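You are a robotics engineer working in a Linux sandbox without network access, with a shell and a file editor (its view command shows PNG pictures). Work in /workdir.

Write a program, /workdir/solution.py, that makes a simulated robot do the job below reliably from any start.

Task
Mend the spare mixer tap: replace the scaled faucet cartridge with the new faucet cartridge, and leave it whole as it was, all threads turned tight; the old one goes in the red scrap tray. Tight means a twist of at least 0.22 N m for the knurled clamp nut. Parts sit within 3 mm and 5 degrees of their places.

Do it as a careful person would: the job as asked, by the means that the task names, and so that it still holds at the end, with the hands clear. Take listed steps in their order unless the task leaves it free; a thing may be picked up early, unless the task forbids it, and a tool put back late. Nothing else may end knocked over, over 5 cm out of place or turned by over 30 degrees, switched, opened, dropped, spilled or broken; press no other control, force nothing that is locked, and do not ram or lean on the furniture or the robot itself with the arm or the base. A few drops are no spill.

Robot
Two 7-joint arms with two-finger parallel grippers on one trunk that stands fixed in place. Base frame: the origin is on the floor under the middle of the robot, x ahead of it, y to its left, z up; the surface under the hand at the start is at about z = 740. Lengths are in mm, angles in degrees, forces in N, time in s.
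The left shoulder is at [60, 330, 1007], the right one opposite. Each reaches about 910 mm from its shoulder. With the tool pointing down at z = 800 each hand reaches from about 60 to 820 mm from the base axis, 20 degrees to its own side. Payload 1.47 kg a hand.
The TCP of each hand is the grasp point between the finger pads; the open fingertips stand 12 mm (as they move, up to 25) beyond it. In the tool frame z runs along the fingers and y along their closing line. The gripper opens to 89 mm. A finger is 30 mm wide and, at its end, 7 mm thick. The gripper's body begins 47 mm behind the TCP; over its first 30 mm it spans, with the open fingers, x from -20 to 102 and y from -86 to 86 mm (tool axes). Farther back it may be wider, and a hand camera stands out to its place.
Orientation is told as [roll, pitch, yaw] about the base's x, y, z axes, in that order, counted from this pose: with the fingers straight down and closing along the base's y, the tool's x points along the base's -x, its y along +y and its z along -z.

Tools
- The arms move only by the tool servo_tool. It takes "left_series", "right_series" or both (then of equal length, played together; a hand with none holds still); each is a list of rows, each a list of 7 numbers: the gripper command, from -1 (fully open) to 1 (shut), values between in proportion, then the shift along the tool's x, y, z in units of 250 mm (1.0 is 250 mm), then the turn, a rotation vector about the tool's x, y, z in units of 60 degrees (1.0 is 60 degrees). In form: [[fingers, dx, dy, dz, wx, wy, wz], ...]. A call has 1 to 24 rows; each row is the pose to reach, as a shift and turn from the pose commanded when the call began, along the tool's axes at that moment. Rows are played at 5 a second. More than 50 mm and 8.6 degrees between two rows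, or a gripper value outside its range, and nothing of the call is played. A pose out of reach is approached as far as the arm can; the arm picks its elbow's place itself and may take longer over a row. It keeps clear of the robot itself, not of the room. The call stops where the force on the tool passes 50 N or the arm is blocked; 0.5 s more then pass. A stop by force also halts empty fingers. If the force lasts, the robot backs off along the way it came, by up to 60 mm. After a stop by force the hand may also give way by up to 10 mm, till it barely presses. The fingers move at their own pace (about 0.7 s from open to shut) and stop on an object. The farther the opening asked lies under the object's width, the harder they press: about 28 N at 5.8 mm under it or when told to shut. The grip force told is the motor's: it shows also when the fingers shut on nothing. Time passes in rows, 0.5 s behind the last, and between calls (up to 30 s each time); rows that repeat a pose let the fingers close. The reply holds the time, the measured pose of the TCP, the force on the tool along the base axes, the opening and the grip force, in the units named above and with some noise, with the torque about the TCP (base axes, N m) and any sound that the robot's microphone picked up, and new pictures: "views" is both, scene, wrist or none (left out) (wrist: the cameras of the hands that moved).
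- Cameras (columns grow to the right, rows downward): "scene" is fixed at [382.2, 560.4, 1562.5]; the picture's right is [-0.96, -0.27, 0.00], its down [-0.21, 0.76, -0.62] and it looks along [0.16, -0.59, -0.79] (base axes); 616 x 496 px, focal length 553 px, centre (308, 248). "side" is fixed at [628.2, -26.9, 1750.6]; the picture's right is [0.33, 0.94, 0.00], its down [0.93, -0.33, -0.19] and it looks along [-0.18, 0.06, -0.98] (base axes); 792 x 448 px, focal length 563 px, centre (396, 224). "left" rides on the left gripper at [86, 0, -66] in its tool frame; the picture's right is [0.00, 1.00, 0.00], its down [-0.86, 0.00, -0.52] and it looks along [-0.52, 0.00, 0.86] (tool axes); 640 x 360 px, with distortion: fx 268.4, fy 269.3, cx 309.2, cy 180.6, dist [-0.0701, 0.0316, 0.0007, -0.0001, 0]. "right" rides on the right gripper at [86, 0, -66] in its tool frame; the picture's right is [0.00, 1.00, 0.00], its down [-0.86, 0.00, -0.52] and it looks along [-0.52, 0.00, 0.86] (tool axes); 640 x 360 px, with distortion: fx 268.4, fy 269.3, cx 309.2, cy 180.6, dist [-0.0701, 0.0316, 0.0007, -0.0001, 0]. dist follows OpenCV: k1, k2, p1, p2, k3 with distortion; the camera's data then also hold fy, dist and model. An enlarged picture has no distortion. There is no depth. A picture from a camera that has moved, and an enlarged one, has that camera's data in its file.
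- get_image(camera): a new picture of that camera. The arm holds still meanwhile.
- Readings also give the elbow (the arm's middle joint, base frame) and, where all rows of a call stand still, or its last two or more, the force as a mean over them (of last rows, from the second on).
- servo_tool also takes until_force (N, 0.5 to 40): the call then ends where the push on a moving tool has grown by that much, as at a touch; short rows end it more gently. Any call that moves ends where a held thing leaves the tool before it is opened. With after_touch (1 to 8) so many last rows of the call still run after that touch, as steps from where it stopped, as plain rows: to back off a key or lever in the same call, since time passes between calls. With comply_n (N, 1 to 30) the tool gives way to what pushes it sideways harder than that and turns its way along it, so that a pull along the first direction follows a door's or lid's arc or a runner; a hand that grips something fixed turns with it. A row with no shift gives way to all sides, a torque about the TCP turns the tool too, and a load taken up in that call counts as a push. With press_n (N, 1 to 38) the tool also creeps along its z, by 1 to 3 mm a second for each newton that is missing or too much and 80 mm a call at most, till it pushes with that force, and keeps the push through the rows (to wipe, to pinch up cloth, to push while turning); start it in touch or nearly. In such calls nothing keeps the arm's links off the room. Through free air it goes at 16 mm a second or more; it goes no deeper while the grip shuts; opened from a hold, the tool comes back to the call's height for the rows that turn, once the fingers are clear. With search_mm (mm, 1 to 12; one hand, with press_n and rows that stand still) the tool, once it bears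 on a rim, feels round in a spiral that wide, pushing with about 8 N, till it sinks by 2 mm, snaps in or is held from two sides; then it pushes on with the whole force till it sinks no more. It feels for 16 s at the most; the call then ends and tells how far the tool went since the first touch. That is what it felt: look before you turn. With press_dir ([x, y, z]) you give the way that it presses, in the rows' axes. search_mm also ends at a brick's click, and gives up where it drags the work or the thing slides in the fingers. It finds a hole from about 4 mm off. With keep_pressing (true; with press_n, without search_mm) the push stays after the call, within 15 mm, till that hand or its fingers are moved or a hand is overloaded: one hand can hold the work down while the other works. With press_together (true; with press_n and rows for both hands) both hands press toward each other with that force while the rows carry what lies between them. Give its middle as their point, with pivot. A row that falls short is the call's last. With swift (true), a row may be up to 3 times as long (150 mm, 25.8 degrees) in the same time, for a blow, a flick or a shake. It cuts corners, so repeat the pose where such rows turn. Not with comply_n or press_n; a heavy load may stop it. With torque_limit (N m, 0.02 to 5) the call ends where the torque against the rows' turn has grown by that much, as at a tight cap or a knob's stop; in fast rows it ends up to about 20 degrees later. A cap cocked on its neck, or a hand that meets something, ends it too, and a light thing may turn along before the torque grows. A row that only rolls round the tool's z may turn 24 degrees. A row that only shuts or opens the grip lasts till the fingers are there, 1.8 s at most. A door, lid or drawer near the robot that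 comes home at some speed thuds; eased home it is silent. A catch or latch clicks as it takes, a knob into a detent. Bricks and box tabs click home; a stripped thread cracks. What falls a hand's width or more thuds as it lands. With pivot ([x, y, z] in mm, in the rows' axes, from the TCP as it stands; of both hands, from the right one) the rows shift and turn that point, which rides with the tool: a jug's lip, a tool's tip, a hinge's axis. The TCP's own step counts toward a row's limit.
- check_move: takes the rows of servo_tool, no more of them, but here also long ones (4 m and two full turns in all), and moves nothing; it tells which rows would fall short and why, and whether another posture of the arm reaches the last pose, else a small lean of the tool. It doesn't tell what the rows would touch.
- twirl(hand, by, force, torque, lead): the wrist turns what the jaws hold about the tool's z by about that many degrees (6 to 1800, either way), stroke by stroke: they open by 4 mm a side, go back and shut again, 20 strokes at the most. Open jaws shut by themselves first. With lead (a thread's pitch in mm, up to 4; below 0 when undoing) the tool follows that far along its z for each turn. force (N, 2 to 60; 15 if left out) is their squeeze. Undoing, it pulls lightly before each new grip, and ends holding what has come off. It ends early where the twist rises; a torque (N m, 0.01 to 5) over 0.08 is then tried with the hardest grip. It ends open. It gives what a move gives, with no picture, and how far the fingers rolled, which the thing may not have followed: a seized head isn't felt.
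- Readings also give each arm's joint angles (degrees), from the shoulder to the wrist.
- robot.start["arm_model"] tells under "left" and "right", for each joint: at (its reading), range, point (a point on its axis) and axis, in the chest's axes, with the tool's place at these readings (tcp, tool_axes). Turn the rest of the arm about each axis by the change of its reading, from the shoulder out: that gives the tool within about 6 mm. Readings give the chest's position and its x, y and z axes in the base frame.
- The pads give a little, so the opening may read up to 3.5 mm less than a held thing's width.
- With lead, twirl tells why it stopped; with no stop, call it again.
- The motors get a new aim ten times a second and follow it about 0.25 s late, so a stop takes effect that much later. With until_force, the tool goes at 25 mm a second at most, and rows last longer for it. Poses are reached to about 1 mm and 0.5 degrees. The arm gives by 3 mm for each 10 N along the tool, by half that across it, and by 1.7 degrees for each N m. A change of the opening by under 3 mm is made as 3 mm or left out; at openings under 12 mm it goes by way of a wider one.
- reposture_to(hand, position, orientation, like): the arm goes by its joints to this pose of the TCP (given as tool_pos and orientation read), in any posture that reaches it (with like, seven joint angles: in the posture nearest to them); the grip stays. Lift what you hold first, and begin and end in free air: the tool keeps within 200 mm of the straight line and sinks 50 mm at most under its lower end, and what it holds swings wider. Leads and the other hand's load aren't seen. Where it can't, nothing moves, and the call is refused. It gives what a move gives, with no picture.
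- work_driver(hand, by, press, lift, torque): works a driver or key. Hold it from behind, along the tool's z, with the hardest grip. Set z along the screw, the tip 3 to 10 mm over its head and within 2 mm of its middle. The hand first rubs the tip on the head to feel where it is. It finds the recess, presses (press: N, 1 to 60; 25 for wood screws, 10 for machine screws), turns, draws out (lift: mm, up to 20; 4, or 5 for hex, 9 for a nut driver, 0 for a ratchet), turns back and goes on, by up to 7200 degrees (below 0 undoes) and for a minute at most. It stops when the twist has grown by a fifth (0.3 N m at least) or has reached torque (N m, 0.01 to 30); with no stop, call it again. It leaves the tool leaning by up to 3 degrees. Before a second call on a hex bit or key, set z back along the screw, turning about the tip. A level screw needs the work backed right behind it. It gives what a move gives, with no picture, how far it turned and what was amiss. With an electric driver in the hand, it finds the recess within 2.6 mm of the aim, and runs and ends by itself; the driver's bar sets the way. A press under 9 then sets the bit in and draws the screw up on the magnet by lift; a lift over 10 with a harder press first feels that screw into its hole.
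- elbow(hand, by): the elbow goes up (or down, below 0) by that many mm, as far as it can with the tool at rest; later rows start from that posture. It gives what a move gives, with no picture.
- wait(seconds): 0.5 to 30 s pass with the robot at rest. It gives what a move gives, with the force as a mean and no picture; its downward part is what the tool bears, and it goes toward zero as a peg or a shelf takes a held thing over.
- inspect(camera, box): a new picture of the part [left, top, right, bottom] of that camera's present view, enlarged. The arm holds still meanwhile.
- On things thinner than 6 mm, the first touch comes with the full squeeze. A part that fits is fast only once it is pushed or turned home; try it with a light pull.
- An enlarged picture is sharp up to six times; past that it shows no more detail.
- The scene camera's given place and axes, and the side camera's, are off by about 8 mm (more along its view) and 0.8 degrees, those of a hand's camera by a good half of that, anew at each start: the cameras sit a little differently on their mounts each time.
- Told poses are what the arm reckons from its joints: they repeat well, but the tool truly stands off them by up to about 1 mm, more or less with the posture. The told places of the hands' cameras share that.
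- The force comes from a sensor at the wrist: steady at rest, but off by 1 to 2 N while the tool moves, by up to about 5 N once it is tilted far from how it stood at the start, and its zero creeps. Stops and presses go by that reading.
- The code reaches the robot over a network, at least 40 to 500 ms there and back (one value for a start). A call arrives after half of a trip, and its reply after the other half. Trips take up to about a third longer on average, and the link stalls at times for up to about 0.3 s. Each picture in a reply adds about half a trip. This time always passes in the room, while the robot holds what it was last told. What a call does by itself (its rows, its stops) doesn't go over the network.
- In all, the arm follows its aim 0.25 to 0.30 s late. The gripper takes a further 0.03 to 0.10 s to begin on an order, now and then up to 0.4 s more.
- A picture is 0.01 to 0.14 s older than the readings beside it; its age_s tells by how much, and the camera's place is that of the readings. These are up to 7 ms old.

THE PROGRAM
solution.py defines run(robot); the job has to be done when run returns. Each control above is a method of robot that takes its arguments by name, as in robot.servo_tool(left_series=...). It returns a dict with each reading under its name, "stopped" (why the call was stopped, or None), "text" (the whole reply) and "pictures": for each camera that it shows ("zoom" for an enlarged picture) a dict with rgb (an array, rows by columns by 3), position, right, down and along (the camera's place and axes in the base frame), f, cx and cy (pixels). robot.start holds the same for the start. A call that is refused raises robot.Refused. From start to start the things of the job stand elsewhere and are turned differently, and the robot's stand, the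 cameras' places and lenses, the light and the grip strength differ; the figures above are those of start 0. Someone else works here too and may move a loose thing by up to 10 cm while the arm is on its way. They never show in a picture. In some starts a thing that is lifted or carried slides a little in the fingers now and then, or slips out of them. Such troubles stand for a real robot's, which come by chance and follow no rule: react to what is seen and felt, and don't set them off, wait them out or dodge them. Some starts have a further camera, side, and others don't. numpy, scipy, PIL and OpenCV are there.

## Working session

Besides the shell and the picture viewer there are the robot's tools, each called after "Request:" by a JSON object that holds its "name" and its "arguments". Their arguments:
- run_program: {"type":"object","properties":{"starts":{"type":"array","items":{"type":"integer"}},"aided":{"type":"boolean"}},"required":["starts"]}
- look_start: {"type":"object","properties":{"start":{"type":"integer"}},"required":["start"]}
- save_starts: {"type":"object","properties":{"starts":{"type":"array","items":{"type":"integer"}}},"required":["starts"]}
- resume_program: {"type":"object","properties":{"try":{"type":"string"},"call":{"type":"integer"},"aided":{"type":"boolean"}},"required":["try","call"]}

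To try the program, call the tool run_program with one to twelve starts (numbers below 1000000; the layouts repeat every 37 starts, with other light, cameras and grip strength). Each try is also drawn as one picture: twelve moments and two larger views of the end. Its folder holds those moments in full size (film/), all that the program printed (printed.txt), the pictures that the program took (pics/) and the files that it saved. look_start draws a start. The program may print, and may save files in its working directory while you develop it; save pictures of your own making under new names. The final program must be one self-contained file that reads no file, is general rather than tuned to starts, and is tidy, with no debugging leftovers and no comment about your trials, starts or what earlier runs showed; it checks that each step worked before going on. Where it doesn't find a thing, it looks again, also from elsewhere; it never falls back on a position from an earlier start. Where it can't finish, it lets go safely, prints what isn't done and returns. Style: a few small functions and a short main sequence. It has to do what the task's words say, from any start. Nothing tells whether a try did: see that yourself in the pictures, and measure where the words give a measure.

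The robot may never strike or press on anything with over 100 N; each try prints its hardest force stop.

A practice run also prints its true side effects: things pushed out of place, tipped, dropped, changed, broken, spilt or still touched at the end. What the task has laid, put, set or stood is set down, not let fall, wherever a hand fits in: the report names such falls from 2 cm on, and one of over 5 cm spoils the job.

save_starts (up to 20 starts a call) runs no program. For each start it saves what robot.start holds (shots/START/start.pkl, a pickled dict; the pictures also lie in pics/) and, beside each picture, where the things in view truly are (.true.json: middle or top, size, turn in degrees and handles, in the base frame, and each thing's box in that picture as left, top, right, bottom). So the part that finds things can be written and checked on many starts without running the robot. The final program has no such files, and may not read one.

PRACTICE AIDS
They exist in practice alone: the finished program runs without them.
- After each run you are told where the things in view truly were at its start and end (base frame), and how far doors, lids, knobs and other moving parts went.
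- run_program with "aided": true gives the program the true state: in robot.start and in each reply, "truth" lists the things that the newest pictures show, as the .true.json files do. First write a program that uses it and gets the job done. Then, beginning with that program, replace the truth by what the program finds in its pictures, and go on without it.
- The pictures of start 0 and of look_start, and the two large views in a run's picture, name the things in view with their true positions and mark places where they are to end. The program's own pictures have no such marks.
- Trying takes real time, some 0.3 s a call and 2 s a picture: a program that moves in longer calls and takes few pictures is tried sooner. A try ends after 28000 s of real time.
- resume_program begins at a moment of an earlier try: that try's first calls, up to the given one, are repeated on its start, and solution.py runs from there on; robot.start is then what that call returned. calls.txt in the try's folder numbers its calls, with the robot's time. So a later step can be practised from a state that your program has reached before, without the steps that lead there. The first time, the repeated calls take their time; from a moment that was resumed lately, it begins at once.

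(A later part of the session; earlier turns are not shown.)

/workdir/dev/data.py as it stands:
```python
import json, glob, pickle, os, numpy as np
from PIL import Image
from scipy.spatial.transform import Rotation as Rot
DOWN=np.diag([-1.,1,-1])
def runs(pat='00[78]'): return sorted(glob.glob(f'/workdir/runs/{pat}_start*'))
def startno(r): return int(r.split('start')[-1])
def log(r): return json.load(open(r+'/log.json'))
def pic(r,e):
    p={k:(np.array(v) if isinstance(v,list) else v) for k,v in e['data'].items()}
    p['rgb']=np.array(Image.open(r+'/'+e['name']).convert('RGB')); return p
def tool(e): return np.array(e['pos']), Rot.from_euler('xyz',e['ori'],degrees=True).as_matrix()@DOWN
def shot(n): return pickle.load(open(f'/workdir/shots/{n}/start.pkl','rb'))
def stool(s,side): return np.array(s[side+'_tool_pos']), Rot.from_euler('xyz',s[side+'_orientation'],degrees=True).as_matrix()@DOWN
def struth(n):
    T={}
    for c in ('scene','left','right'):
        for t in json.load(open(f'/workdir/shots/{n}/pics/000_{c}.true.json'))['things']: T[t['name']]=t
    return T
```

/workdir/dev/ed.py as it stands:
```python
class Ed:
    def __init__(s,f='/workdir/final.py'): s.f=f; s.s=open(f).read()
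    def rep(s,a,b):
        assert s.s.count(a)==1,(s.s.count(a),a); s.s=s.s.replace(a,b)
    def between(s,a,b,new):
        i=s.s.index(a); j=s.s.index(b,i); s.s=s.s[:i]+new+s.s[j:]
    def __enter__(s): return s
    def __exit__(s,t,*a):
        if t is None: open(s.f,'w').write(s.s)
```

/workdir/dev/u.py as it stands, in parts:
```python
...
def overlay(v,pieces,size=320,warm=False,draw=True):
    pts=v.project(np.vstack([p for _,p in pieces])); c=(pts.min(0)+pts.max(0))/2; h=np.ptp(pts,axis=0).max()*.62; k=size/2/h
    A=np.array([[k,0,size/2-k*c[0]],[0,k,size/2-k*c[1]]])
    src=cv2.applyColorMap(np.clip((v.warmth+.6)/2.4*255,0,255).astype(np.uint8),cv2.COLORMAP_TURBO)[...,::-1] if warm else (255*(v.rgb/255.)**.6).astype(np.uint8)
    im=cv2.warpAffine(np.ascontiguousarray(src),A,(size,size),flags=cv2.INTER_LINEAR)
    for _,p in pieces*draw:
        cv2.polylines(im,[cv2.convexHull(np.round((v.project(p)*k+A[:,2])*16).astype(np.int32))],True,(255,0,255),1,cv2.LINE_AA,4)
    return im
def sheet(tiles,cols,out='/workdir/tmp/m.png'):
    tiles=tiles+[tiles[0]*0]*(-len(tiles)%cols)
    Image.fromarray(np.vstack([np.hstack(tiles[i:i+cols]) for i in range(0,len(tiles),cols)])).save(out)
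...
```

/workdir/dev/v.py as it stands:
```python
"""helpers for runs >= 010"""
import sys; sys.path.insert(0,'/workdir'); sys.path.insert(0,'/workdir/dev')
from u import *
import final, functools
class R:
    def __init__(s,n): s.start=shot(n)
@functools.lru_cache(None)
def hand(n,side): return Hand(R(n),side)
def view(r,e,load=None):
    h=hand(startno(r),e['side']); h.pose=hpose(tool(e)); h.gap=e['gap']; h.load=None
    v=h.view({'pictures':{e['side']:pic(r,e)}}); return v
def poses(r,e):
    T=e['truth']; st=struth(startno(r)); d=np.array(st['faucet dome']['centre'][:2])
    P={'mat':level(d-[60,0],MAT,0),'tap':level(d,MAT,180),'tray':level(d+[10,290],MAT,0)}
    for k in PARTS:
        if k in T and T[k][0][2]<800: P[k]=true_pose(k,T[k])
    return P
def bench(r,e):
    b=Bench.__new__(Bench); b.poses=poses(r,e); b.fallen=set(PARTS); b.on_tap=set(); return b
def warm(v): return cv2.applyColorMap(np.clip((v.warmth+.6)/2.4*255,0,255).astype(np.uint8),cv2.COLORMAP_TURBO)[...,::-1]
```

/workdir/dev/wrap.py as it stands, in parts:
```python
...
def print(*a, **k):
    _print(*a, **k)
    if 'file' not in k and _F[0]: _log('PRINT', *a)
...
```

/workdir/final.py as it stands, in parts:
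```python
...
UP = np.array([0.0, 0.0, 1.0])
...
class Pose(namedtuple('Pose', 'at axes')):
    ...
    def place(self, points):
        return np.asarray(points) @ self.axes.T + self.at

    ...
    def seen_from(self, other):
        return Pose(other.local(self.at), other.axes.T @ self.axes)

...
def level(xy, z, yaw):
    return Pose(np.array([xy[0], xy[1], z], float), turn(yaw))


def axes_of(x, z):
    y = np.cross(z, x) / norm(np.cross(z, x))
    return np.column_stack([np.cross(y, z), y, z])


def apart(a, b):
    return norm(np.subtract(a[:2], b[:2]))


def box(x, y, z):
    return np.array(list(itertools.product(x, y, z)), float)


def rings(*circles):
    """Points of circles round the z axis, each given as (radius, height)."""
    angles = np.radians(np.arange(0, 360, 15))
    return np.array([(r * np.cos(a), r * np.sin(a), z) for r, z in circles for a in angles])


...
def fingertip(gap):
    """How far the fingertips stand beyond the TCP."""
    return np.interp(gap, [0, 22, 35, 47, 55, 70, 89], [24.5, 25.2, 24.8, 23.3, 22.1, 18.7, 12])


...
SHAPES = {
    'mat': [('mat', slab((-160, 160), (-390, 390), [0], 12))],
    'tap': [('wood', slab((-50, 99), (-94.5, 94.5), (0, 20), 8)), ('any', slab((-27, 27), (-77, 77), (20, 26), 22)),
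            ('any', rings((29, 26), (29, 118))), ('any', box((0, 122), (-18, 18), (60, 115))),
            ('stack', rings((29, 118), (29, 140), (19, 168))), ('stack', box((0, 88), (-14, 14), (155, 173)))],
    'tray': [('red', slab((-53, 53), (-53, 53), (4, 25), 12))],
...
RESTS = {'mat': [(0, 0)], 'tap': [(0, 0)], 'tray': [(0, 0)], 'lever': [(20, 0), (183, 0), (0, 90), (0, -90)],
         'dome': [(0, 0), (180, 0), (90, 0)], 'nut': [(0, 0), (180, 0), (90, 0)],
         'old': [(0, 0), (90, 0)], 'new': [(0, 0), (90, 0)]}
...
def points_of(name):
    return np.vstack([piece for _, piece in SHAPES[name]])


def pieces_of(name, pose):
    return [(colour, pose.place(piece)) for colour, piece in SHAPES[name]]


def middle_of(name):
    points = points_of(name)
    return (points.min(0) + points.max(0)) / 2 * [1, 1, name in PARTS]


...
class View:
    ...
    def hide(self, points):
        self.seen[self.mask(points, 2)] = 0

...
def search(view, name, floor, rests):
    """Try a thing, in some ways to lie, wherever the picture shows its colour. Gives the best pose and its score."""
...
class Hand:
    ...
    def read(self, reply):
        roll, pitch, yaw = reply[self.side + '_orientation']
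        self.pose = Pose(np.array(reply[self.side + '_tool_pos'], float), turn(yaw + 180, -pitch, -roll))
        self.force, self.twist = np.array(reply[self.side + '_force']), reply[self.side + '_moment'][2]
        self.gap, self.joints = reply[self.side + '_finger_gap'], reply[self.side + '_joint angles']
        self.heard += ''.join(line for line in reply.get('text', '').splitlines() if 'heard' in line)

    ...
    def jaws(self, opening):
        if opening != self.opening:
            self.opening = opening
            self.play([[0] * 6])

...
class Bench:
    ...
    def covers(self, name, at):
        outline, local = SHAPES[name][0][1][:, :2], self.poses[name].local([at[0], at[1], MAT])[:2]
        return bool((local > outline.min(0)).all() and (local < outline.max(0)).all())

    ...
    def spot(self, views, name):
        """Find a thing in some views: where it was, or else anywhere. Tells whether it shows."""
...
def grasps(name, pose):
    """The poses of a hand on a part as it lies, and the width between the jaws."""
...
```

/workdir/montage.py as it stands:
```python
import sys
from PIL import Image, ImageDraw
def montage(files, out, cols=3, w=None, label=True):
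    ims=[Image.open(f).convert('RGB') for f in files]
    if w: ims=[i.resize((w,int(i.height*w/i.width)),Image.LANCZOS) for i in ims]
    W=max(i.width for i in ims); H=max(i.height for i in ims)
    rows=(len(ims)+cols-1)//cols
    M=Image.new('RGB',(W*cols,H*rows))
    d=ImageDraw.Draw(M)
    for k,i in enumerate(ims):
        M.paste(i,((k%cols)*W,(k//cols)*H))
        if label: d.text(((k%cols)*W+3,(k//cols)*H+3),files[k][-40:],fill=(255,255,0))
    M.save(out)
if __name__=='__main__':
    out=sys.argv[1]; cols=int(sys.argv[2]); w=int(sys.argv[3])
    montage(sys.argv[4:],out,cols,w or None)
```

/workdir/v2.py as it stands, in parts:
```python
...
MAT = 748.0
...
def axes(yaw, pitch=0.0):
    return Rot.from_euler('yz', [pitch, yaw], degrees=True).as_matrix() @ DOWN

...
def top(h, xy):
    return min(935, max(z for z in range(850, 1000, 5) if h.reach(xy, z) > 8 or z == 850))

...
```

View /workdir/tmp/m.png

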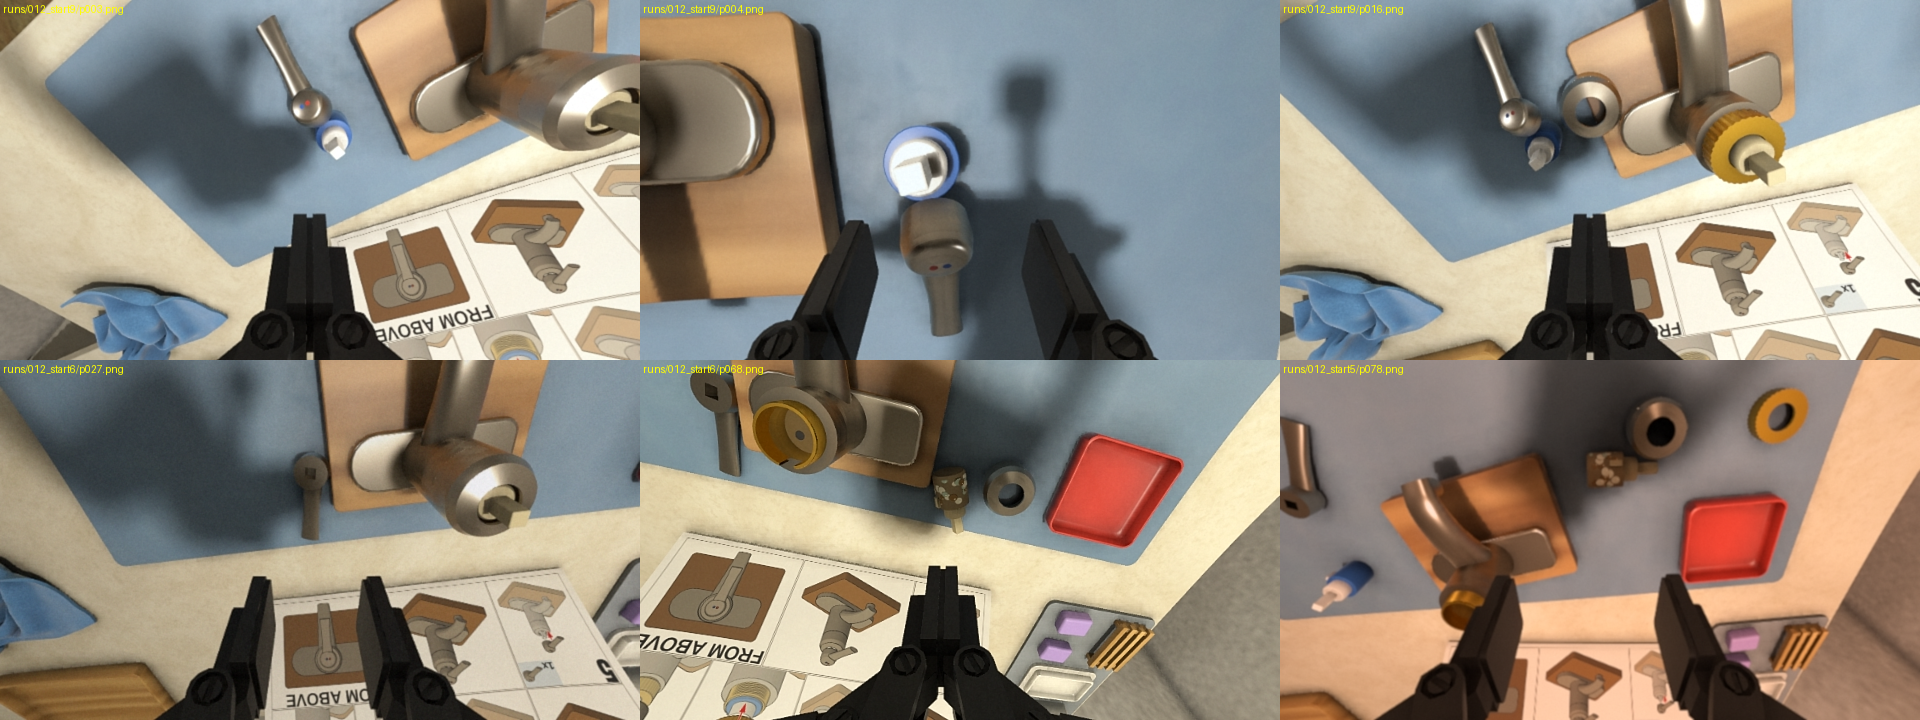

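```bash
cd /workdir; cat dev/drops.py; for r in 010 011 012; do python dev/drops.py $r; done 2>&1 | cut -c1-220
```

```text
import sys,re,glob
sys.path.insert(0,'/workdir/dev')
from data import *
for f in sorted(glob.glob(f'/workdir/runs/{sys.argv[1]}_start*/trace.txt')):
    tap=np.array(struth(int(f.split('/')[-2].split('start')[1])%37)['faucet dome']['centre'][:2]); T={}; L=open(f).read().split('\n'); name=None
    for i,l in enumerate(L):
        if 'PRINT EXPERIMENT' in l and 'FAILED' not in l: name=l.split()[3]; how=' '.join(l.split()[4:])
        if 'DROPPED' in l:
            seen=[]
            for k in L[i-2:]:
                if 'PRINT' in k and ('FAILED' in k or 'RECOV' in k): res=k.split('PRINT')[1]; break
                m=re.search(rf' {name}:(\S+) (\S+) (\S+) y(\S+) t(\S+)',k)
                if m: seen.append(f"({float(m[1])-tap[0]:.0f},{float(m[2])-tap[1]:.0f},{float(m[3])-748:.0f} y{m[4]} t{m[5]})")
            else: res='time'
            print(f.split('/')[-2],l.split()[0],name,how,*seen[:3],res)
012_start11 [41.6] new rise 1 (-77,-262,19 y-6 t90) (-78,-262,19 y-7 t90) (-78,-262,204 y-7 t91)  RECOVERED new
012_start11 [224.1] lever across .9 (-123,-193,13 y64 t173) (-123,-194,12 y64 t177) (-123,-194,13 y64 t177)  RECOVERED lever
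012_start11 [445.9] dome across .6 (-79,-269,25 y-9 t19) (-79,-274,16 y-9 t0) (-80,-274,17 y-9 t0)  RECOVERED dome
012_start11 [567.6] nut across .7 (-91,-218,8 y28 t0) (-91,-219,206 y28 t0) (-128,-310,206 y9 t0)  RECOVERED nut
012_start11 [638.7] old across .9 (-98,174,36 y-14 t0) (-98,174,36 y-28 t0) (-98,175,181 y-28 t0)  RECOVERED old
012_start2 [33.1] lever rise .5 (-30,1,126 y-90 t66) (-30,0,126 y-89 t66) (-30,0,166 y-90 t66)  EXPERIMENT FAILED lever six tries
012_start4 [33.3] lever across .15 (108,-121,24 y-35 t88) (113,-127,11 y122 t88)  EXPERIMENT FAILED lever six tries
012_start4 [415.6] dome across .2 (4,-67,48 y-5 t21)  EXPERIMENT FAILED dome six tries
012_start4 [723.1] nut across .2 (-24,-43,58 y10 t90) (-262,-48,18 y177 t89) (-471,-63,-686 y-64 t154) time
012_start5 [422.8] dome rise 1 (0,0,122 y-91 t0) (0,0,162 y-90 t0) (0,0,214 y-90 t0)  RECOVERED dome
012_start5 [618.6] nut rise 1 (0,0,120 y25 t0) (-1,1,120 y31 t0) (-1,2,120 y35 t0)  RECOVERED nut
012_start5 [790.5] old across .6 (-78,163,19 y177 t90) (-92,163,19 y177 t90)  EXPERIMENT FAILED old six tries
012_start6 [72.6] new rise .4 (56,-193,36 y122 t0) (57,-193,36 y122 t0) (56,-193,181 y122 t0)  RECOVERED new
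012_start6 [222.0] lever across .45 (35,-123,16 y-102 t145) (36,-118,13 y-101 t167)  EXPERIMENT FAILED lever six tries
012_start6 [321.3] dome rise .7 (0,1,122 y-96 t0) (0,0,122 y-96 t0) (0,1,122 y-95 t0)  RECOVERED dome
012_start6 [652.2] nut across .5 (-67,-92,30 y99 t0) (-67,-91,207 y99 t0) (-67,-92,207 y17 t0)  RECOVERED nut
012_start6 [735.7] old across .12 (61,124,18 y112 t90)  EXPERIMENT FAILED old six tries
012_start8 [32.8] lever rise 1 (-30,0,126 y-90 t66) (-30,1,126 y-91 t65) (-30,1,166 y-91 t65)  EXPERIMENT FAILED lever six tries
012_start9 [50.3] lever across .6 (-93,-157,22 y-88 t33)  EXPERIMENT FAILED lever six tries
012_start9 [177.2] dome across .35 (-45,-92,38 y-8 t0)  EXPERIMENT FAILED dome six tries
012_start9 [266.3] nut across .35 (86,-177,25 y-26 t89) (114,-184,20 y-176 t111)  EXPERIMENT FAILED nut six tries
012_start9 [469.5] old rise 1 (1,0,120 y-88 t0) (2,0,120 y-88 t0) (1,0,120 y-88 t0)  RECOVERED old
```

```bash
cd /workdir; cat > dev/slips.py <<'E'
import sys,re,glob
sys.path.insert(0,'/workdir/dev')
from data import *
for run in sys.argv[1:]:
  for f in sorted(glob.glob(f'/workdir/runs/{run}_start*/trace.txt')):
    n=int(f.split('/')[-2].split('start')[1]); L=open(f).read().split('\n')
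    try: tap=np.array(struth(n%37)['faucet dome']['centre'][:2])
    except Exception: tap=np.zeros(2)
    for i,l in enumerate(L):
        if 'fingers are empty' in l:
            name=re.search(r'(lever|dome|nut|old|new)',l.split('PRINT')[1])[1]
            prev=[k for k in L[:i] if re.search(r' P \S+ \S+ \S+ O',k)]
            P=[np.array([float(v) for v in re.search(r' P (\S+) (\S+) (\S+)',k).groups()])-[*tap,748] for k in prev[-2:]]
            seen=[]
            for k in L[i-1:i+40]:
                m=re.search(rf' {name}:(\S+) (\S+) (\S+) y(\S+) t(\S+)',k)
                if m: seen.append(f"({float(m[1])-tap[0]:.0f},{float(m[2])-tap[1]:.0f},{float(m[3])-748:.0f} t{m[5]})")
            print(f.split('/')[-2],l.split()[0],name,prev[-1].split()[2],P[0].round(),P[1].round(),*seen[:2])
E
python dev/slips.py 009 010 011 012
```

```text
010_start18 [296.3] new look/travel/rise/move [  74. -167.   78.] [  73. -168.  222.] (68,-166,36 t0) (70,-166,36 t1)
010_start18 [544.8] dome lay_aside/put_down/travel/move [  3.   0. 222.] [  12. -199.  222.] (14,-192,16 t0) (13,-192,17 t0)
011_start15 [309.3] old fetch/hand_over/rise/move [-179.  190.   35.] [-178.  190.  222.] (-95,222,16 t101) (-98,221,16 t90)
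011_start16 [71.7] dome lay_aside/put_down/travel/move [  1.   1. 222.] [ -67. -318.  223.] (-64,-300,16 t0)
011_start19 [238.2] dome rise/move [ -0.  -0. 169.] [ -1.  -1. 223.] (13,1,137 t37)
011_start3 [275.9] new set_on/travel/rise/move [-116. -222.   78.] [-117. -222.  199.] (-116,-224,36 t0) (-115,-224,36 t1)
012_start12 [130.4] lever put_down/travel/rise/move [-88. 296. 384.] [-88. 296. 296.] (-27,160,18 t124) (-41,158,12 t177)
012_start14 [32.9] lever lay_aside/put_down/travel/move [ -1.  -1. 221.] [-110. -211.  221.] (-82,-201,13 t176) (-82,-201,12 t177)
012_start14 [205.0] dome fetch/hand_over/move [-122.  316.  222.] [-136.  198.  270.] (-114,249,18 t173) (-116,247,16 t180)
012_start14 [634.5] nut fetch/hand_over/rise/move [-136.  318.   25.] [-135.  319.  214.] (-158,322,8 t180) (-158,321,8 t180)
012_start14 [696.4] nut fetch/hand_over/rise/move [-158.  320.   25.] [-158.  320.  198.] (-176,314,8 t180)
012_start15 [76.7] dome lay_aside/put_down/travel/move [  28. -319.  222.] [  28. -320.   95.] (43,-306,16 t0)
012_start19 [325.8] new lay_aside/put_down/travel/stroke [-131.  216.  222.] [-130.  216.  222.] (-131,215,36 t0) (-129,215,36 t0)
012_start5 [29.3] lever lay_aside/put_down/travel/move [  1.   1. 222.] [-30. -58. 222.] (-136,-52,48 t107) (-129,-98,15 t104)
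012_start5 [105.5] lever put_down/travel/rise/move [-103.  277.  312.] [-104.  276.  231.] (-82,194,13 t176) (-82,194,12 t177)
012_start5 [260.6] lever put_down/travel/rise/move [-154.  215.   31.] [-154.  216.  207.] (-170,153,12 t177) (-170,153,13 t176)
012_start5 [284.6] lever fetch/hand_over/rise/move [-136.  156.   27.] [-136.  156.  103.] (-169,153,12 t177) (-169,154,13 t173)
012_start5 [314.6] lever fetch/hand_over/rise/move [-135.  154.   28.] [-135.  153.   93.] (-168,162,12 t177) (-168,163,13 t176)
012_start5 [339.8] lever fetch/hand_over/rise/move [-134.  159.   27.] [-135.  159.   92.] (-166,176,12 t177) (-165,176,13 t177)
012_start7 [452.6] lever set_on/travel/rise/move [  12. -335.   31.] [  12. -335.  174.] (-3,-322,9 t20) (-7,-319,210 t6)
```

```bash
cd /workdir; cp final.py dev/final_ctx6a.py; cat > tmp/e1.py <<'E'
import sys; sys.path.insert(0,'/workdir/dev')
from ed import Ed
with Ed() as e:
    e.between("# width: between the jaws.","# The ways a thing can lie",'''# width: between the jaws. grip: the TCP over the part's foot. turns: the ways the jaws can lie.
# foot: how much of it one hand may cover and leave its top to the other. height: its top over its foot.
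# tips: the opening at which the fingertips feel that top. seat: its foot over the mat when on the tap.
# proud: how far it stands over its seat until it is pressed or screwed home. perch: how far, when it rests on a rim.
Part = namedtuple('Part', 'width grip turns foot height tips seat proud perch')
PARTS = {
    'lever': Part(35, 26.5, (0, 180), 10, 26, 0, 142, 1, 10),
    'dome': Part(54, 24.5, range(0, 360, 15), 21, 33, 24, 104, 1, 17),
    'nut': Part(47, 25, range(0, 360, 15), 14.5, 16, 34, 107, 4.5, 14),
    'old': Part(10, 77.5, range(0, 360, 90), 31, 72, 0, 84, 0, 34),
    'new': Part(10, 77.5, range(0, 360, 90), 31, 72, 0, 84, 0, 34),
}
''')
    e.between("# Where to take a part that lies","\n\ndef points_of","")
    e.between("def grasps(name, pose):","def turned_over",'''def grasps(name, pose):
    """The poses of a hand on a part as it lies, and the width between the jaws. A fallen part is taken by its foot."""
    part = PARTS[name]
    if pose.upright > 0.8:
        return [level((0, 0), part.grip, by) for by in part.turns], part.width
    if pose.upright < -0.8:
        tips, (x, y, _), turns = pose.place(part.foot * UP), pose.axes[:, 1], part.turns
    else:
        tips, (x, y, _), turns = pose.place((part.foot - 15) * UP) - 9 * UP, pose.axes[:, 2], (0, 180)
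    width, yaw = np.ptp(SHAPES[name][0][1][:, 0]), np.degrees(np.arctan2(y, x))
    return [level(tips, tips[2] + fingertip(width), yaw + by).seen_from(pose) for by in turns], width


def hinders(grasp):
    """Whether a hand has its camera over its load's top, in the other hand's way."""
    return grasp.axes[2, 0] > 0.8


''')
    e.rep("12 * hinders(name, grasp)","12 * hinders(grasp)")
    e.rep("not hinders(name, finder.grasp)","not hinders(finder.grasp)")
    e.rep("axes_of(-axes[:, 0] if name == 'lever' else ahead, side))","axes_of(ahead, side))")
E
python tmp/e1.py; sed -n 150,175p final.py; cat dev/v2.py dev/v5.py
```

```text
Part = namedtuple('Part', 'width grip turns foot height tips seat proud perch')
PARTS = {
    'lever': Part(35, 26.5, (0, 180), 10, 26, 0, 142, 1, 10),
    'dome': Part(54, 24.5, range(0, 360, 15), 21, 33, 24, 104, 1, 17),
    'nut': Part(47, 25, range(0, 360, 15), 14.5, 16, 34, 107, 4.5, 14),
    'old': Part(10, 77.5, range(0, 360, 90), 31, 72, 0, 84, 0, 34),
    'new': Part(10, 77.5, range(0, 360, 90), 31, 72, 0, 84, 0, 34),
}
# The ways a thing can lie, as (pitch, roll); the first is the right way up.
RESTS = {'mat': [(0, 0)], 'tap': [(0, 0)], 'tray': [(0, 0)], 'lever': [(20, 0), (183, 0), (0, 90), (0, -90)],
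         'dome': [(0, 0), (180, 0), (90, 0)], 'nut': [(0, 0), (180, 0), (90, 0)],
         'old': [(0, 0), (90, 0)], 'new': [(0, 0), (90, 0)]}


def points_of(name):
    return np.vstack([piece for _, piece in SHAPES[name]])


def pieces_of(name, pose):
    return [(colour, pose.place(piece)) for colour, piece in SHAPES[name]]


def middle_of(name):
    points = points_of(name)
    return (points.min(0) + points.max(0)) / 2 * [1, 1, name in PARTS]

from v import *
import collections
# true-pose scores and errors for all parts on the mat in runs 010, and 008 (non zoom)
S=collections.defaultdict(list)
for r in runs('010')+runs('008'):
    for e in log(r):
        if 'fy' not in e['data'] or e.get('side') not in('left','right'): continue
        if e['pos'][2]<940 or 3<e['gap']<58 and not 23<e['gap']<25 and not 35.5<e['gap']<37: continue
        try: b=bench(r,e)
        except Exception as x: continue
        for name in PARTS:
            if name in b.poses and apart(b.poses[name].at,e['pos'])<25 and abs(e['truth'][name][2]-20*(name=='lever'))<5:
                v=view(r,e); b.screen(v,name); p=b.poses[name]; q,s=refine(v,name,p); S[name].append((s,apart(q.at,p.at),r[-11:],e['name']))
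for k,v in S.items():
    v.sort(); print(k,len(v),'min',[(round(a[0],2),a[2],a[3][:4]) for a in v[:3]],'med',round(v[len(v)//2][0],2),'err',np.percentile([a[1] for a in v],[50,90,100]).round(1))
from v import *
import sys
name=sys.argv[1]; out=[]
for r in runs('010'):
    L=[e for e in log(r) if 'fy' in e['data'] and e['pos'][2]>940 and e['gap']>30]
    for e in L[::4]:
        try: b=bench(r,e)
        except Exception: continue
        v=view(r,e)
        if name in b.poses: v.hide(b.poses[name].place(points_of(name)*1.3))
        b.screen(v,name); p,s=search(v,name,lambda at:b.floor(name,at),RESTS[name])
        if p is not None: out.append((s,r[-11:],e['name'],(p.at-b.poses['tap'].at).round(),round(p.upright),overlay(v,pieces_of(name,p),200)))
out.sort(key=lambda t:-t[0])
for o in out[:8]: print(round(o[0],2),*o[1:5])
sheet([o[5] for o in out[:6]],6)
```

```bash
cd /workdir; cat > dev/v6.py <<'E'
from v import *
tiles=[]
for r in runs('010')+runs('011')+runs('012'):
    L=open(r+'/trace.txt').read()
    seen=set()
    for e in log(r):
        import re
        m=re.search(rf"verify lever p{int(e['name'][1:4])} (\S+) (\S+) (\S+) yaw (\S+) up (\S+) (\S+) (\S+)",L)
        if not m or e['pos'][2]<805: continue
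        at=np.array([float(x) for x in m.groups()[:3]]); up=float(m[7])
        v=view(r,e); c=at+[0,0,20*(up>0)]
        mask=v.mask(c+rings((13,0)))
        sharp=v.redness-cv2.blur(v.redness,(15,15))
        print(r[-11:],e['name'],up,e['truth'].get('lever',[0,0,0])[2],'red',v.redness[mask].max().round(2),'sharp',sharp[mask].max().round(2),'ptp',np.ptp(v.warmth[v.mask(c+rings((8,0)))]).round(2))
        tiles.append(overlay(v,[('x',c+rings((13,0))),('x',c+rings((25,0)))],150,draw=False))
sheet(tiles,10)
E
cd dev; python v6.py
```

```text
010_start18 p050.png 0.94 18 red 1.23 sharp 0.79 ptp 2.27
/010_start6 p072.png 0.94 19 red 1.2 sharp 0.79 ptp 2.21
/010_start7 p068.png 0.94 19 red 1.28 sharp 0.81 ptp 2.43
/011_start0 p032.png 0.94 19 red 1.07 sharp 0.69 ptp 1.93
/011_start1 p026.png 0.94 19 red 1.32 sharp 0.87 ptp 2.47
011_start10 p036.png 0.94 18 red 1.05 sharp 0.69 ptp 1.78
011_start12 p004.png 0.94 19 red 0.93 sharp 0.62 ptp 0.29
011_start13 p032.png 0.94 19 red 1.21 sharp 0.79 ptp 2.25
011_start14 p004.png 0.94 19 red 1.09 sharp 0.75 ptp 0.54
011_start16 p030.png 0.94 19 red 1.28 sharp 0.84 ptp 2.39
011_start17 p030.png 0.94 19 red 1.3 sharp 0.88 ptp 2.46
011_start19 p018.png 0.94 18 red 1.01 sharp 0.66 ptp 1.16
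/011_start3 p034.png 0.94 19 red 1.29 sharp 0.84 ptp 2.45
/011_start7 p052.png 0.94 19 red 1.3 sharp 0.82 ptp 2.5
012_start11 p019.png 0.94 177 red 0.35 sharp 0.11 ptp 0.28
012_start11 p020.png -1.0 177 red 0.36 sharp 0.12 ptp 0.24
012_start11 p024.png -1.0 20 red 1.12 sharp 0.78 ptp 2.01
012_start11 p025.png 0.94 20 red 0.97 sharp 0.63 ptp 1.57
012_start12 p004.png 0.94 19 red 0.99 sharp 0.67 ptp 0.29
012_start19 p040.png 0.94 19 red 0.99 sharp 0.66 ptp 1.12
012_start19 p053.png 0.0 88 red 0.24 sharp 0.09 ptp 0.48
012_start19 p057.png -1.0 19 red 1.0 sharp 0.66 ptp 1.62
012_start19 p058.png 0.94 19 red 1.16 sharp 0.73 ptp 2.14
/012_start5 p005.png 0.0 104 red 0.25 sharp 0.08 ptp 0.47
/012_start5 p011.png -1.0 177 red 0.41 sharp 0.16 ptp 0.34
/012_start5 p015.png -1.0 20 red 0.84 sharp 0.52 ptp 1.24
/012_start5 p016.png 0.94 20 red 0.89 sharp 0.58 ptp 1.4
/012_start5 p020.png -1.0 177 red 0.49 sharp 0.21 ptp 0.41
/012_start5 p025.png -1.0 177 red 0.5 sharp 0.21 ptp 0.33
/012_start5 p029.png -1.0 177 red 0.51 sharp 0.22 ptp 0.45
/012_start5 p033.png -1.0 177 red 0.5 sharp 0.21 ptp 0.55
/012_start5 p034.png 0.94 177 red 0.53 sharp 0.23 ptp 0.4
/012_start7 p031.png 0.94 19 red 1.3 sharp 0.82 ptp 2.51
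/012_start7 p034.png 0.94 20 red 1.23 sharp 0.77 ptp 2.3
/012_start9 p004.png 0.94 33 red 0.36 sharp 0.1 ptp 0.31
/012_start9 p006.png 0.94 33 red 0.37 sharp 0.11 ptp 0.43
/012_start9 p009.png 0.94 33 red 0.33 sharp 0.09 ptp 0.22
/012_start9 p011.png 0.94 33 red 0.37 sharp 0.09 ptp 0.46
/012_start9 p013.png 0.94 33 red 0.37 sharp 0.11 ptp 0.28
```

View /workdir/tmp/m.png

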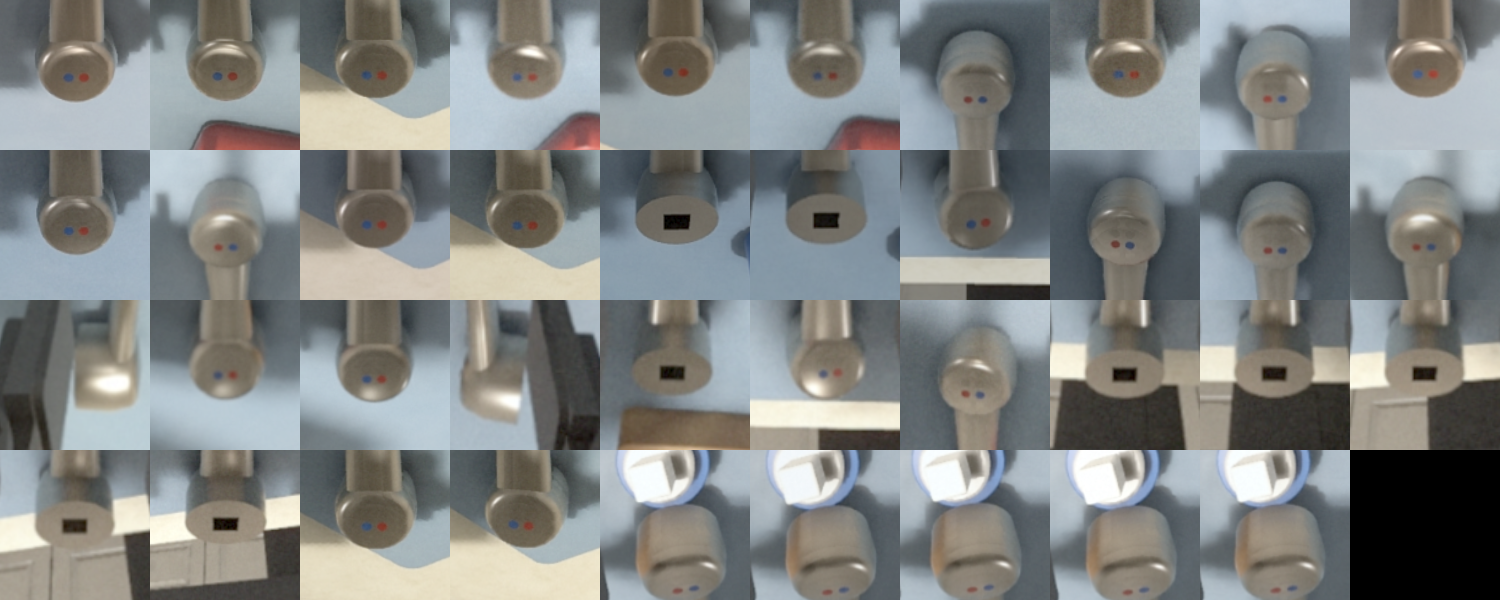

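```bash
cd /workdir/dev; sed -i 's/mask=v.mask(c+rings((13,0)))/mask=v.mask(at+rings((24,20*(up>0))))/; s/sharp=v.redness-cv2.blur(v.redness,(15,15))/sharp=cv2.morphologyEx(v.redness,cv2.MORPH_TOPHAT,np.ones((13,13)))/' v6.py; python v6.py | awk '{print $3,$4,$8}' | sort -k2,2n | tr '\n' ';'
```

```text
0.94 18 0.79;0.94 18 0.82;0.94 18 0.98;-1.0 19 0.77;0.94 19 0.71;0.94 19 0.77;0.94 19 0.77;0.94 19 0.83;0.94 19 0.86;0.94 19 0.93;0.94 19 0.96;0.94 19 0.96;0.94 19 1.03;0.94 19 1.03;0.94 19 1.04;0.94 19 1.06;0.94 19 1.07;0.94 19 1.07;0.94 19 1.07;-1.0 20 0.6;-1.0 20 0.89;0.94 20 0.65;0.94 20 0.72;0.94 20 0.99;0.94 33 0.14;0.94 33 0.15;0.94 33 0.17;0.94 33 0.17;0.94 33 0.17;0.0 88 0.11;0.0 104 0.1;-1.0 177 0.15;-1.0 177 0.19;-1.0 177 0.25;-1.0 177 0.25;-1.0 177 0.26;-1.0 177 0.26;0.94 177 0.14;0.94 177 0.29;
```

```bash
cd /workdir; cat > dev/v7.py <<'E'
from v import *
r='/workdir/runs/012_start4'
for r,name,at in (('/workdir/runs/012_start4','lever',(771,-197,750)),('/workdir/runs/012_start9','nut',(722,-354,768)),('/workdir/runs/012_start4','dome',(662,-137,796))):
    out=[]
    for e in log(r):
        if name in e['truth'] and apart(e['truth'][name][0],at)<6:
            out.append((apart(e['pos'],at),e['name']))
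    print(name,[(round(a),b) for a,b in sorted(out)[:8]])
E
cd dev; python v7.py
```

```text
lever [(129, 'p093.png'), (129, 'p047.png'), (130, 'p049.png'), (131, 'p066.png'), (132, 'p108.png'), (132, 'p019.png'), (132, 'p094.png'), (132, 'p003.png')]
nut [(92, 'p067.png'), (92, 'p055.png'), (93, 'p041.png'), (94, 'p026.png'), (174, 'p037.png'), (174, 'p063.png'), (174, 'p051.png'), (175, 'p024.png')]
dome [(7, 'p047.png'), (59, 'p048.png'), (64, 'p082.png'), (67, 'p066.png'), (67, 'p062.png'), (67, 'p081.png'), (67, 'p092.png'), (67, 'p049.png')]
```

```bash
cd /workdir; python montage.py tmp/m.png 3 640 runs/012_start4/p003.png runs/012_start4/p019.png runs/012_start9/p026.png runs/012_start4/p047.png runs/012_start4/p049.png runs/012_start15/p006.png
```

```text
(no output)
```

View /workdir/tmp/m.png

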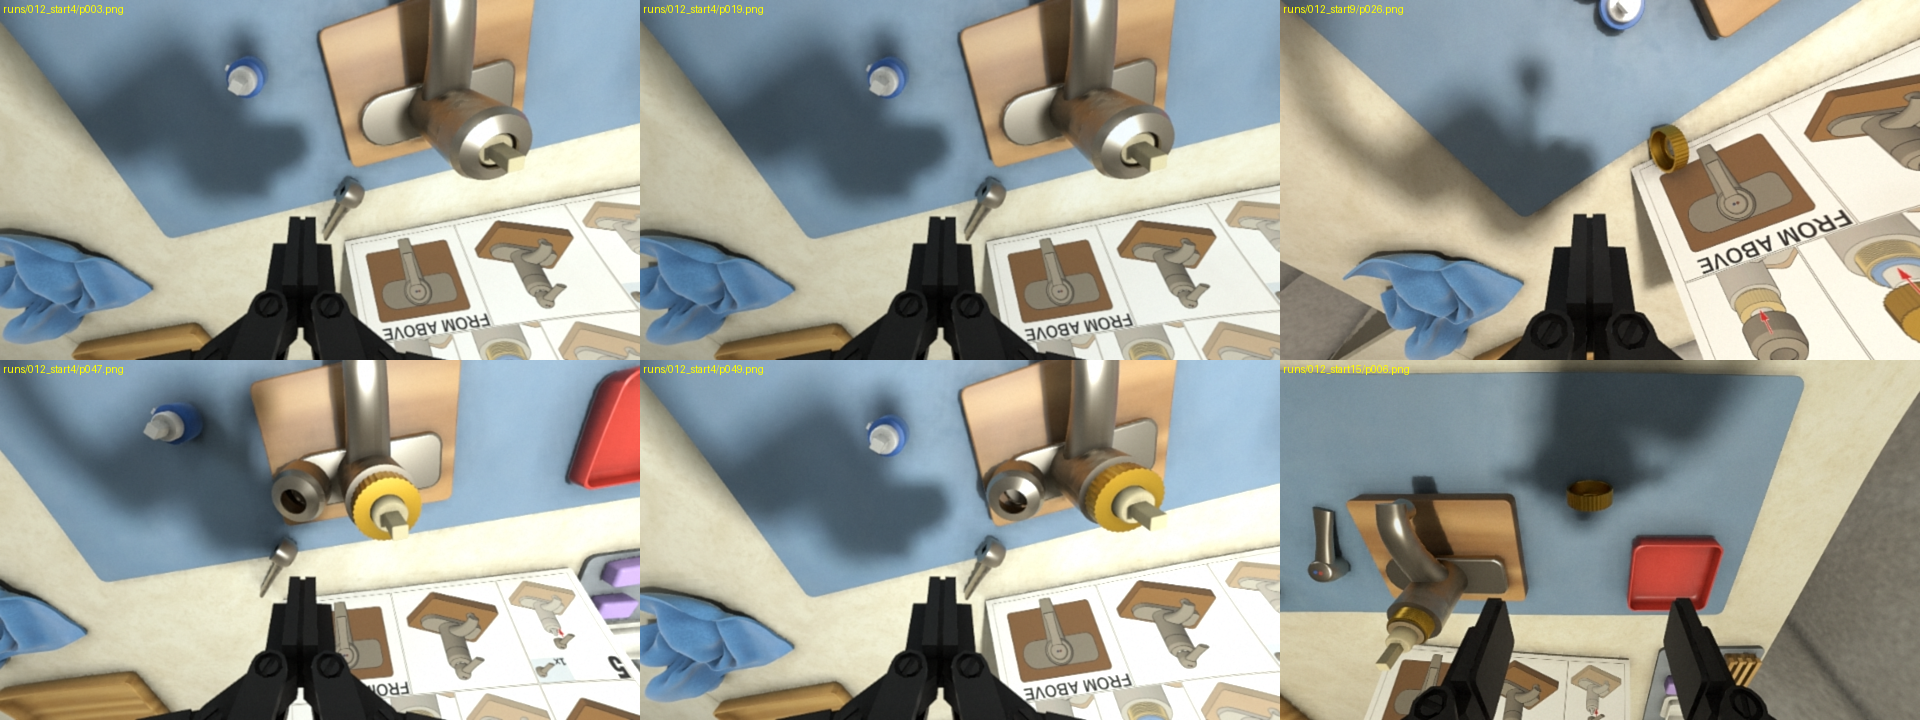

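```bash
cd /workdir/dev; cat > /tmp/a.py <<'E'
import sys; sys.path.insert(0,'/workdir/dev')
from v import *
for n in range(20):
    T=struth(n); d=np.array(T['faucet dome']['centre'][:2])
    if n==0: print([(k,t.get('centre') or t.get('top'),t.get('size')) for k,t in T.items()])
    print(n,d,[(k[:12],(np.array(t.get('centre') or t.get('top'))-[*d,748]).round().tolist(),t.get('size'),t.get('yaw')) for k,t in T.items() if 'leaf' in k or 'card' in k.split() or 'manual' in k or 'sheet' in k])
E
python /tmp/a.py
```

```text
[('new faucet cartridge', [450.0, -236.0, 784.0], [35.0, 38.0, 72.0]), ('faucet dome', [558.0, -20.0, 869.0], [54.0, 54.0, 33.0]), ('spare faucet lever', [524.0, -20.0, 906.0], [35.0, 103.0, 31.0]), ('scrap', [568.0, 270.0, 752.0], [104.0, 104.0]), ('spare mixer tap', [523.0, -20.0, 807.0], [190.0, 170.0, 118.0]), ('faucet board', [498.0, -20.0, 744.0], [780.0, 320.0, 8.0])]
0 [558. -20.] []
1 [ 558. -170.] []
2 [ 608. -120.] []
3 [ 658. -170.] []
4 [658. -70.] []
5 [ 608. -120.] []
6 [658.  30.] []
7 [ 608. -120.] []
8 [608. -20.] []
9 [ 608. -170.] []
10 [658.  30.] []
11 [ 608. -170.] []
12 [ 558. -170.] []
13 [ 708. -120.] []
14 [658. -70.] []
15 [558. -70.] []
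16 [ 608. -120.] []
17 [608.  30.] []
18 [ 658. -170.] []
19 [658.  30.] []
```

```bash
cd /workdir; cat > tmp/e2.py <<'E'
import sys; sys.path.insert(0,'/workdir/dev')
from ed import Ed
with Ed() as e:
    e.rep("'nut': [('wall', rings((23.2, 0), (23.2, 14))), ('brass', rings((23.2, 14), (23.2, 16))), ('hole', rings((10.5, 15.5)))],",
          "'nut': [('brass', rings((23.2, 0), (23.2, 16))), ('hole', rings((10.5, 15.5)))],")
    e.rep("""        self.seen = np.ones_like(red)
""","""        self.light, self.seen = logs.mean(2), np.ones_like(red)
""")
    e.between("    def covers(self, name, at):","    def spot(self",'''    def covers(self, name, at, margin=0):
        outline, local = SHAPES[name][0][1][:, :2], self.poses[name].local([at[0], at[1], MAT])[:2]
        return bool((local > outline.min(0) - margin).all() and (local < outline.max(0) + margin).all())

    def floor(self, name, at):
        """The height at which a thing would lie at a place, or None where it is not sought."""
        if name != 'mat' and not self.covers('mat', at, 50):
            return None
        under = [rise for other, rise in (('mat', 8), ('tap', 20), ('tray', 4)) if name in PARTS and self.covers(other, at, 15 * (other == 'mat'))]
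        return MAT + sum(under) - 8 * (name in PARTS)

    def screen(self, view, name):
        """Blank out of a view the things that could be taken for a part. Off the mat, only dark spots can be one."""
        mat = self.poses['mat']
        view.seen *= view.mask(mat.place(box((-260, 175), (-490, 490), [0])))
        table = ~view.mask(mat.place(points_of('mat')))
        dip = cv2.morphologyEx(view.light, cv2.MORPH_BLACKHAT, np.ones((71, 71)))
        for colour in ('metal', 'wall', 'khaki'):
            view.maps[colour][table] = np.clip((dip[table] - 0.3) / 0.1, -1, 1) * (colour != 'wall')
        for other, pose in self.poses.items():
            for colour, piece in pieces_of(other, pose):
                if other != name and colour not in ('mat', 'red') and (colour != 'wood' or name == 'old'):
                    view.hide(piece)

''')
E
python tmp/e2.py; cat > dev/v8.py <<'E'
from v import *
tiles=[]
for r,name,pics in (('012_start4','lever',(3,19,47,49)),('012_start9','nut',(26,37,24)),('012_start4','dome',(47,48,49)),('012_start15','nut',(6,7,8)),('012_start9','dome',(15,16))):
    r='/workdir/runs/'+r; L=log(r)
    for i in pics:
        e=L[i]; b=bench(r,e); b.poses.pop(name,None); v=view(r,e); b.screen(v,name); t=time.time()
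        p,s=search(v,name,lambda at:b.floor(name,at),RESTS[name])
        print(r[-11:],name,i,round(s,2),p and (p.place(middle_of(name)).round(),round(p.upright,1),round(p.yaw)),e['truth'][name],round(time.time()-t,1))
        if p: tiles.append(overlay(v,pieces_of(name,p),200))
sheet(tiles,8)
E
cd dev; python v8.py; python v2.py
```

```text
/012_start4 lever 3 0.46 (array([ 563., -105.,  777.]), np.float64(0.9), 111) [[771.0, -197.0, 759.0], 122.0, 88] 4.0
/012_start4 lever 19 0.46 (array([ 562., -103.,  777.]), np.float64(0.9), 113) [[771.0, -197.0, 759.0], 122.0, 88] 3.9
/012_start4 lever 47 0.53 (array([576., -99., 781.]), np.float64(-1.0), 180) [[771.0, -197.0, 759.0], 122.0, 88] 4.1
/012_start4 lever 49 0.58 (array([ 564., -102.,  781.]), np.float64(-1.0), -67) [[771.0, -197.0, 759.0], 122.0, 88] 4.3
/012_start9 nut 26 0.4 (array([ 696., -184.,  771.]), np.float64(0.0), -159) [[722.0, -354.0, 768.0], -176.0, 111] 0.9
/012_start9 nut 37 0.46 (array([712.,  96., 771.]), np.float64(0.0), 154) [[722.0, -354.0, 768.0], -176.0, 111] 1.0
/012_start9 nut 24 0.49 (array([711.,  98., 771.]), np.float64(0.0), -19) [[722.0, -354.0, 768.0], -176.0, 111] 1.3
/012_start4 dome 47 0.48 (array([ 596., -112.,  795.]), np.float64(0.0), 120) [[662.0, -137.0, 796.0], -5.0, 21] 1.3
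/012_start4 dome 48 0.44 (array([584., -12., 795.]), np.float64(0.0), 152) [[662.0, -137.0, 796.0], -5.0, 21] 1.3
/012_start4 dome 49 0.55 (array([ 570., -116.,  795.]), np.float64(0.0), -32) [[662.0, -137.0, 796.0], -5.0, 21] 1.2
012_start15 nut 6 0.65 (array([450., 110., 771.]), np.float64(0.0), 176) [[451.0, 112.0, 772.0], -89.0, 90] 0.5
012_start15 nut 7 0.48 (array([458., 336., 763.]), np.float64(0.0), 152) [[451.0, 112.0, 772.0], -89.0, 90] 1.6
012_start15 nut 8 0.73 (array([486., 349., 748.]), np.float64(1.0), 0) [[451.0, 112.0, 772.0], -89.0, 90] 2.0
/012_start9 dome 15 0.61 (array([ 572., -268.,  764.]), np.float64(1.0), 0) [[563.0, -262.0, 786.0], -8.0, 0] 0.9
/012_start9 dome 16 0.61 (array([ 571., -268.,  764.]), np.float64(1.0), 0) [[563.0, -262.0, 786.0], -8.0, 0] 0.9
lever 10 min [(0.86, '/010_start7', 'p002'), (0.87, '010_start18', 'p049'), (0.87, '010_start18', 'p004')] med 0.87 err [1.2 2.8 3. ]
dome 21 min [(0.57, '/010_start7', 'p004'), (0.6, '/010_start7', 'p061'), (0.63, '010_start13', 'p004')] med 0.66 err [4.1 4.5 4.9]
nut 15 min [(0.66, '/010_start0', 'p029'), (0.67, '/010_start0', 'p024'), (0.68, '/010_start0', 'p006')] med 0.73 err [1.8 3.6 4. ]
old 18 min [(0.88, '/010_start0', 'p009'), (0.88, '/010_start7', 'p014'), (0.88, '/010_start0', 'p010')] med 0.9 err [2.3 3.3 3.6]
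new 14 min [(0.58, '010_start18', 'p023'), (0.58, '010_start18', 'p017'), (0.59, '010_start18', 'p001')] med 0.64 err [2.2 2.7 3.1]
```

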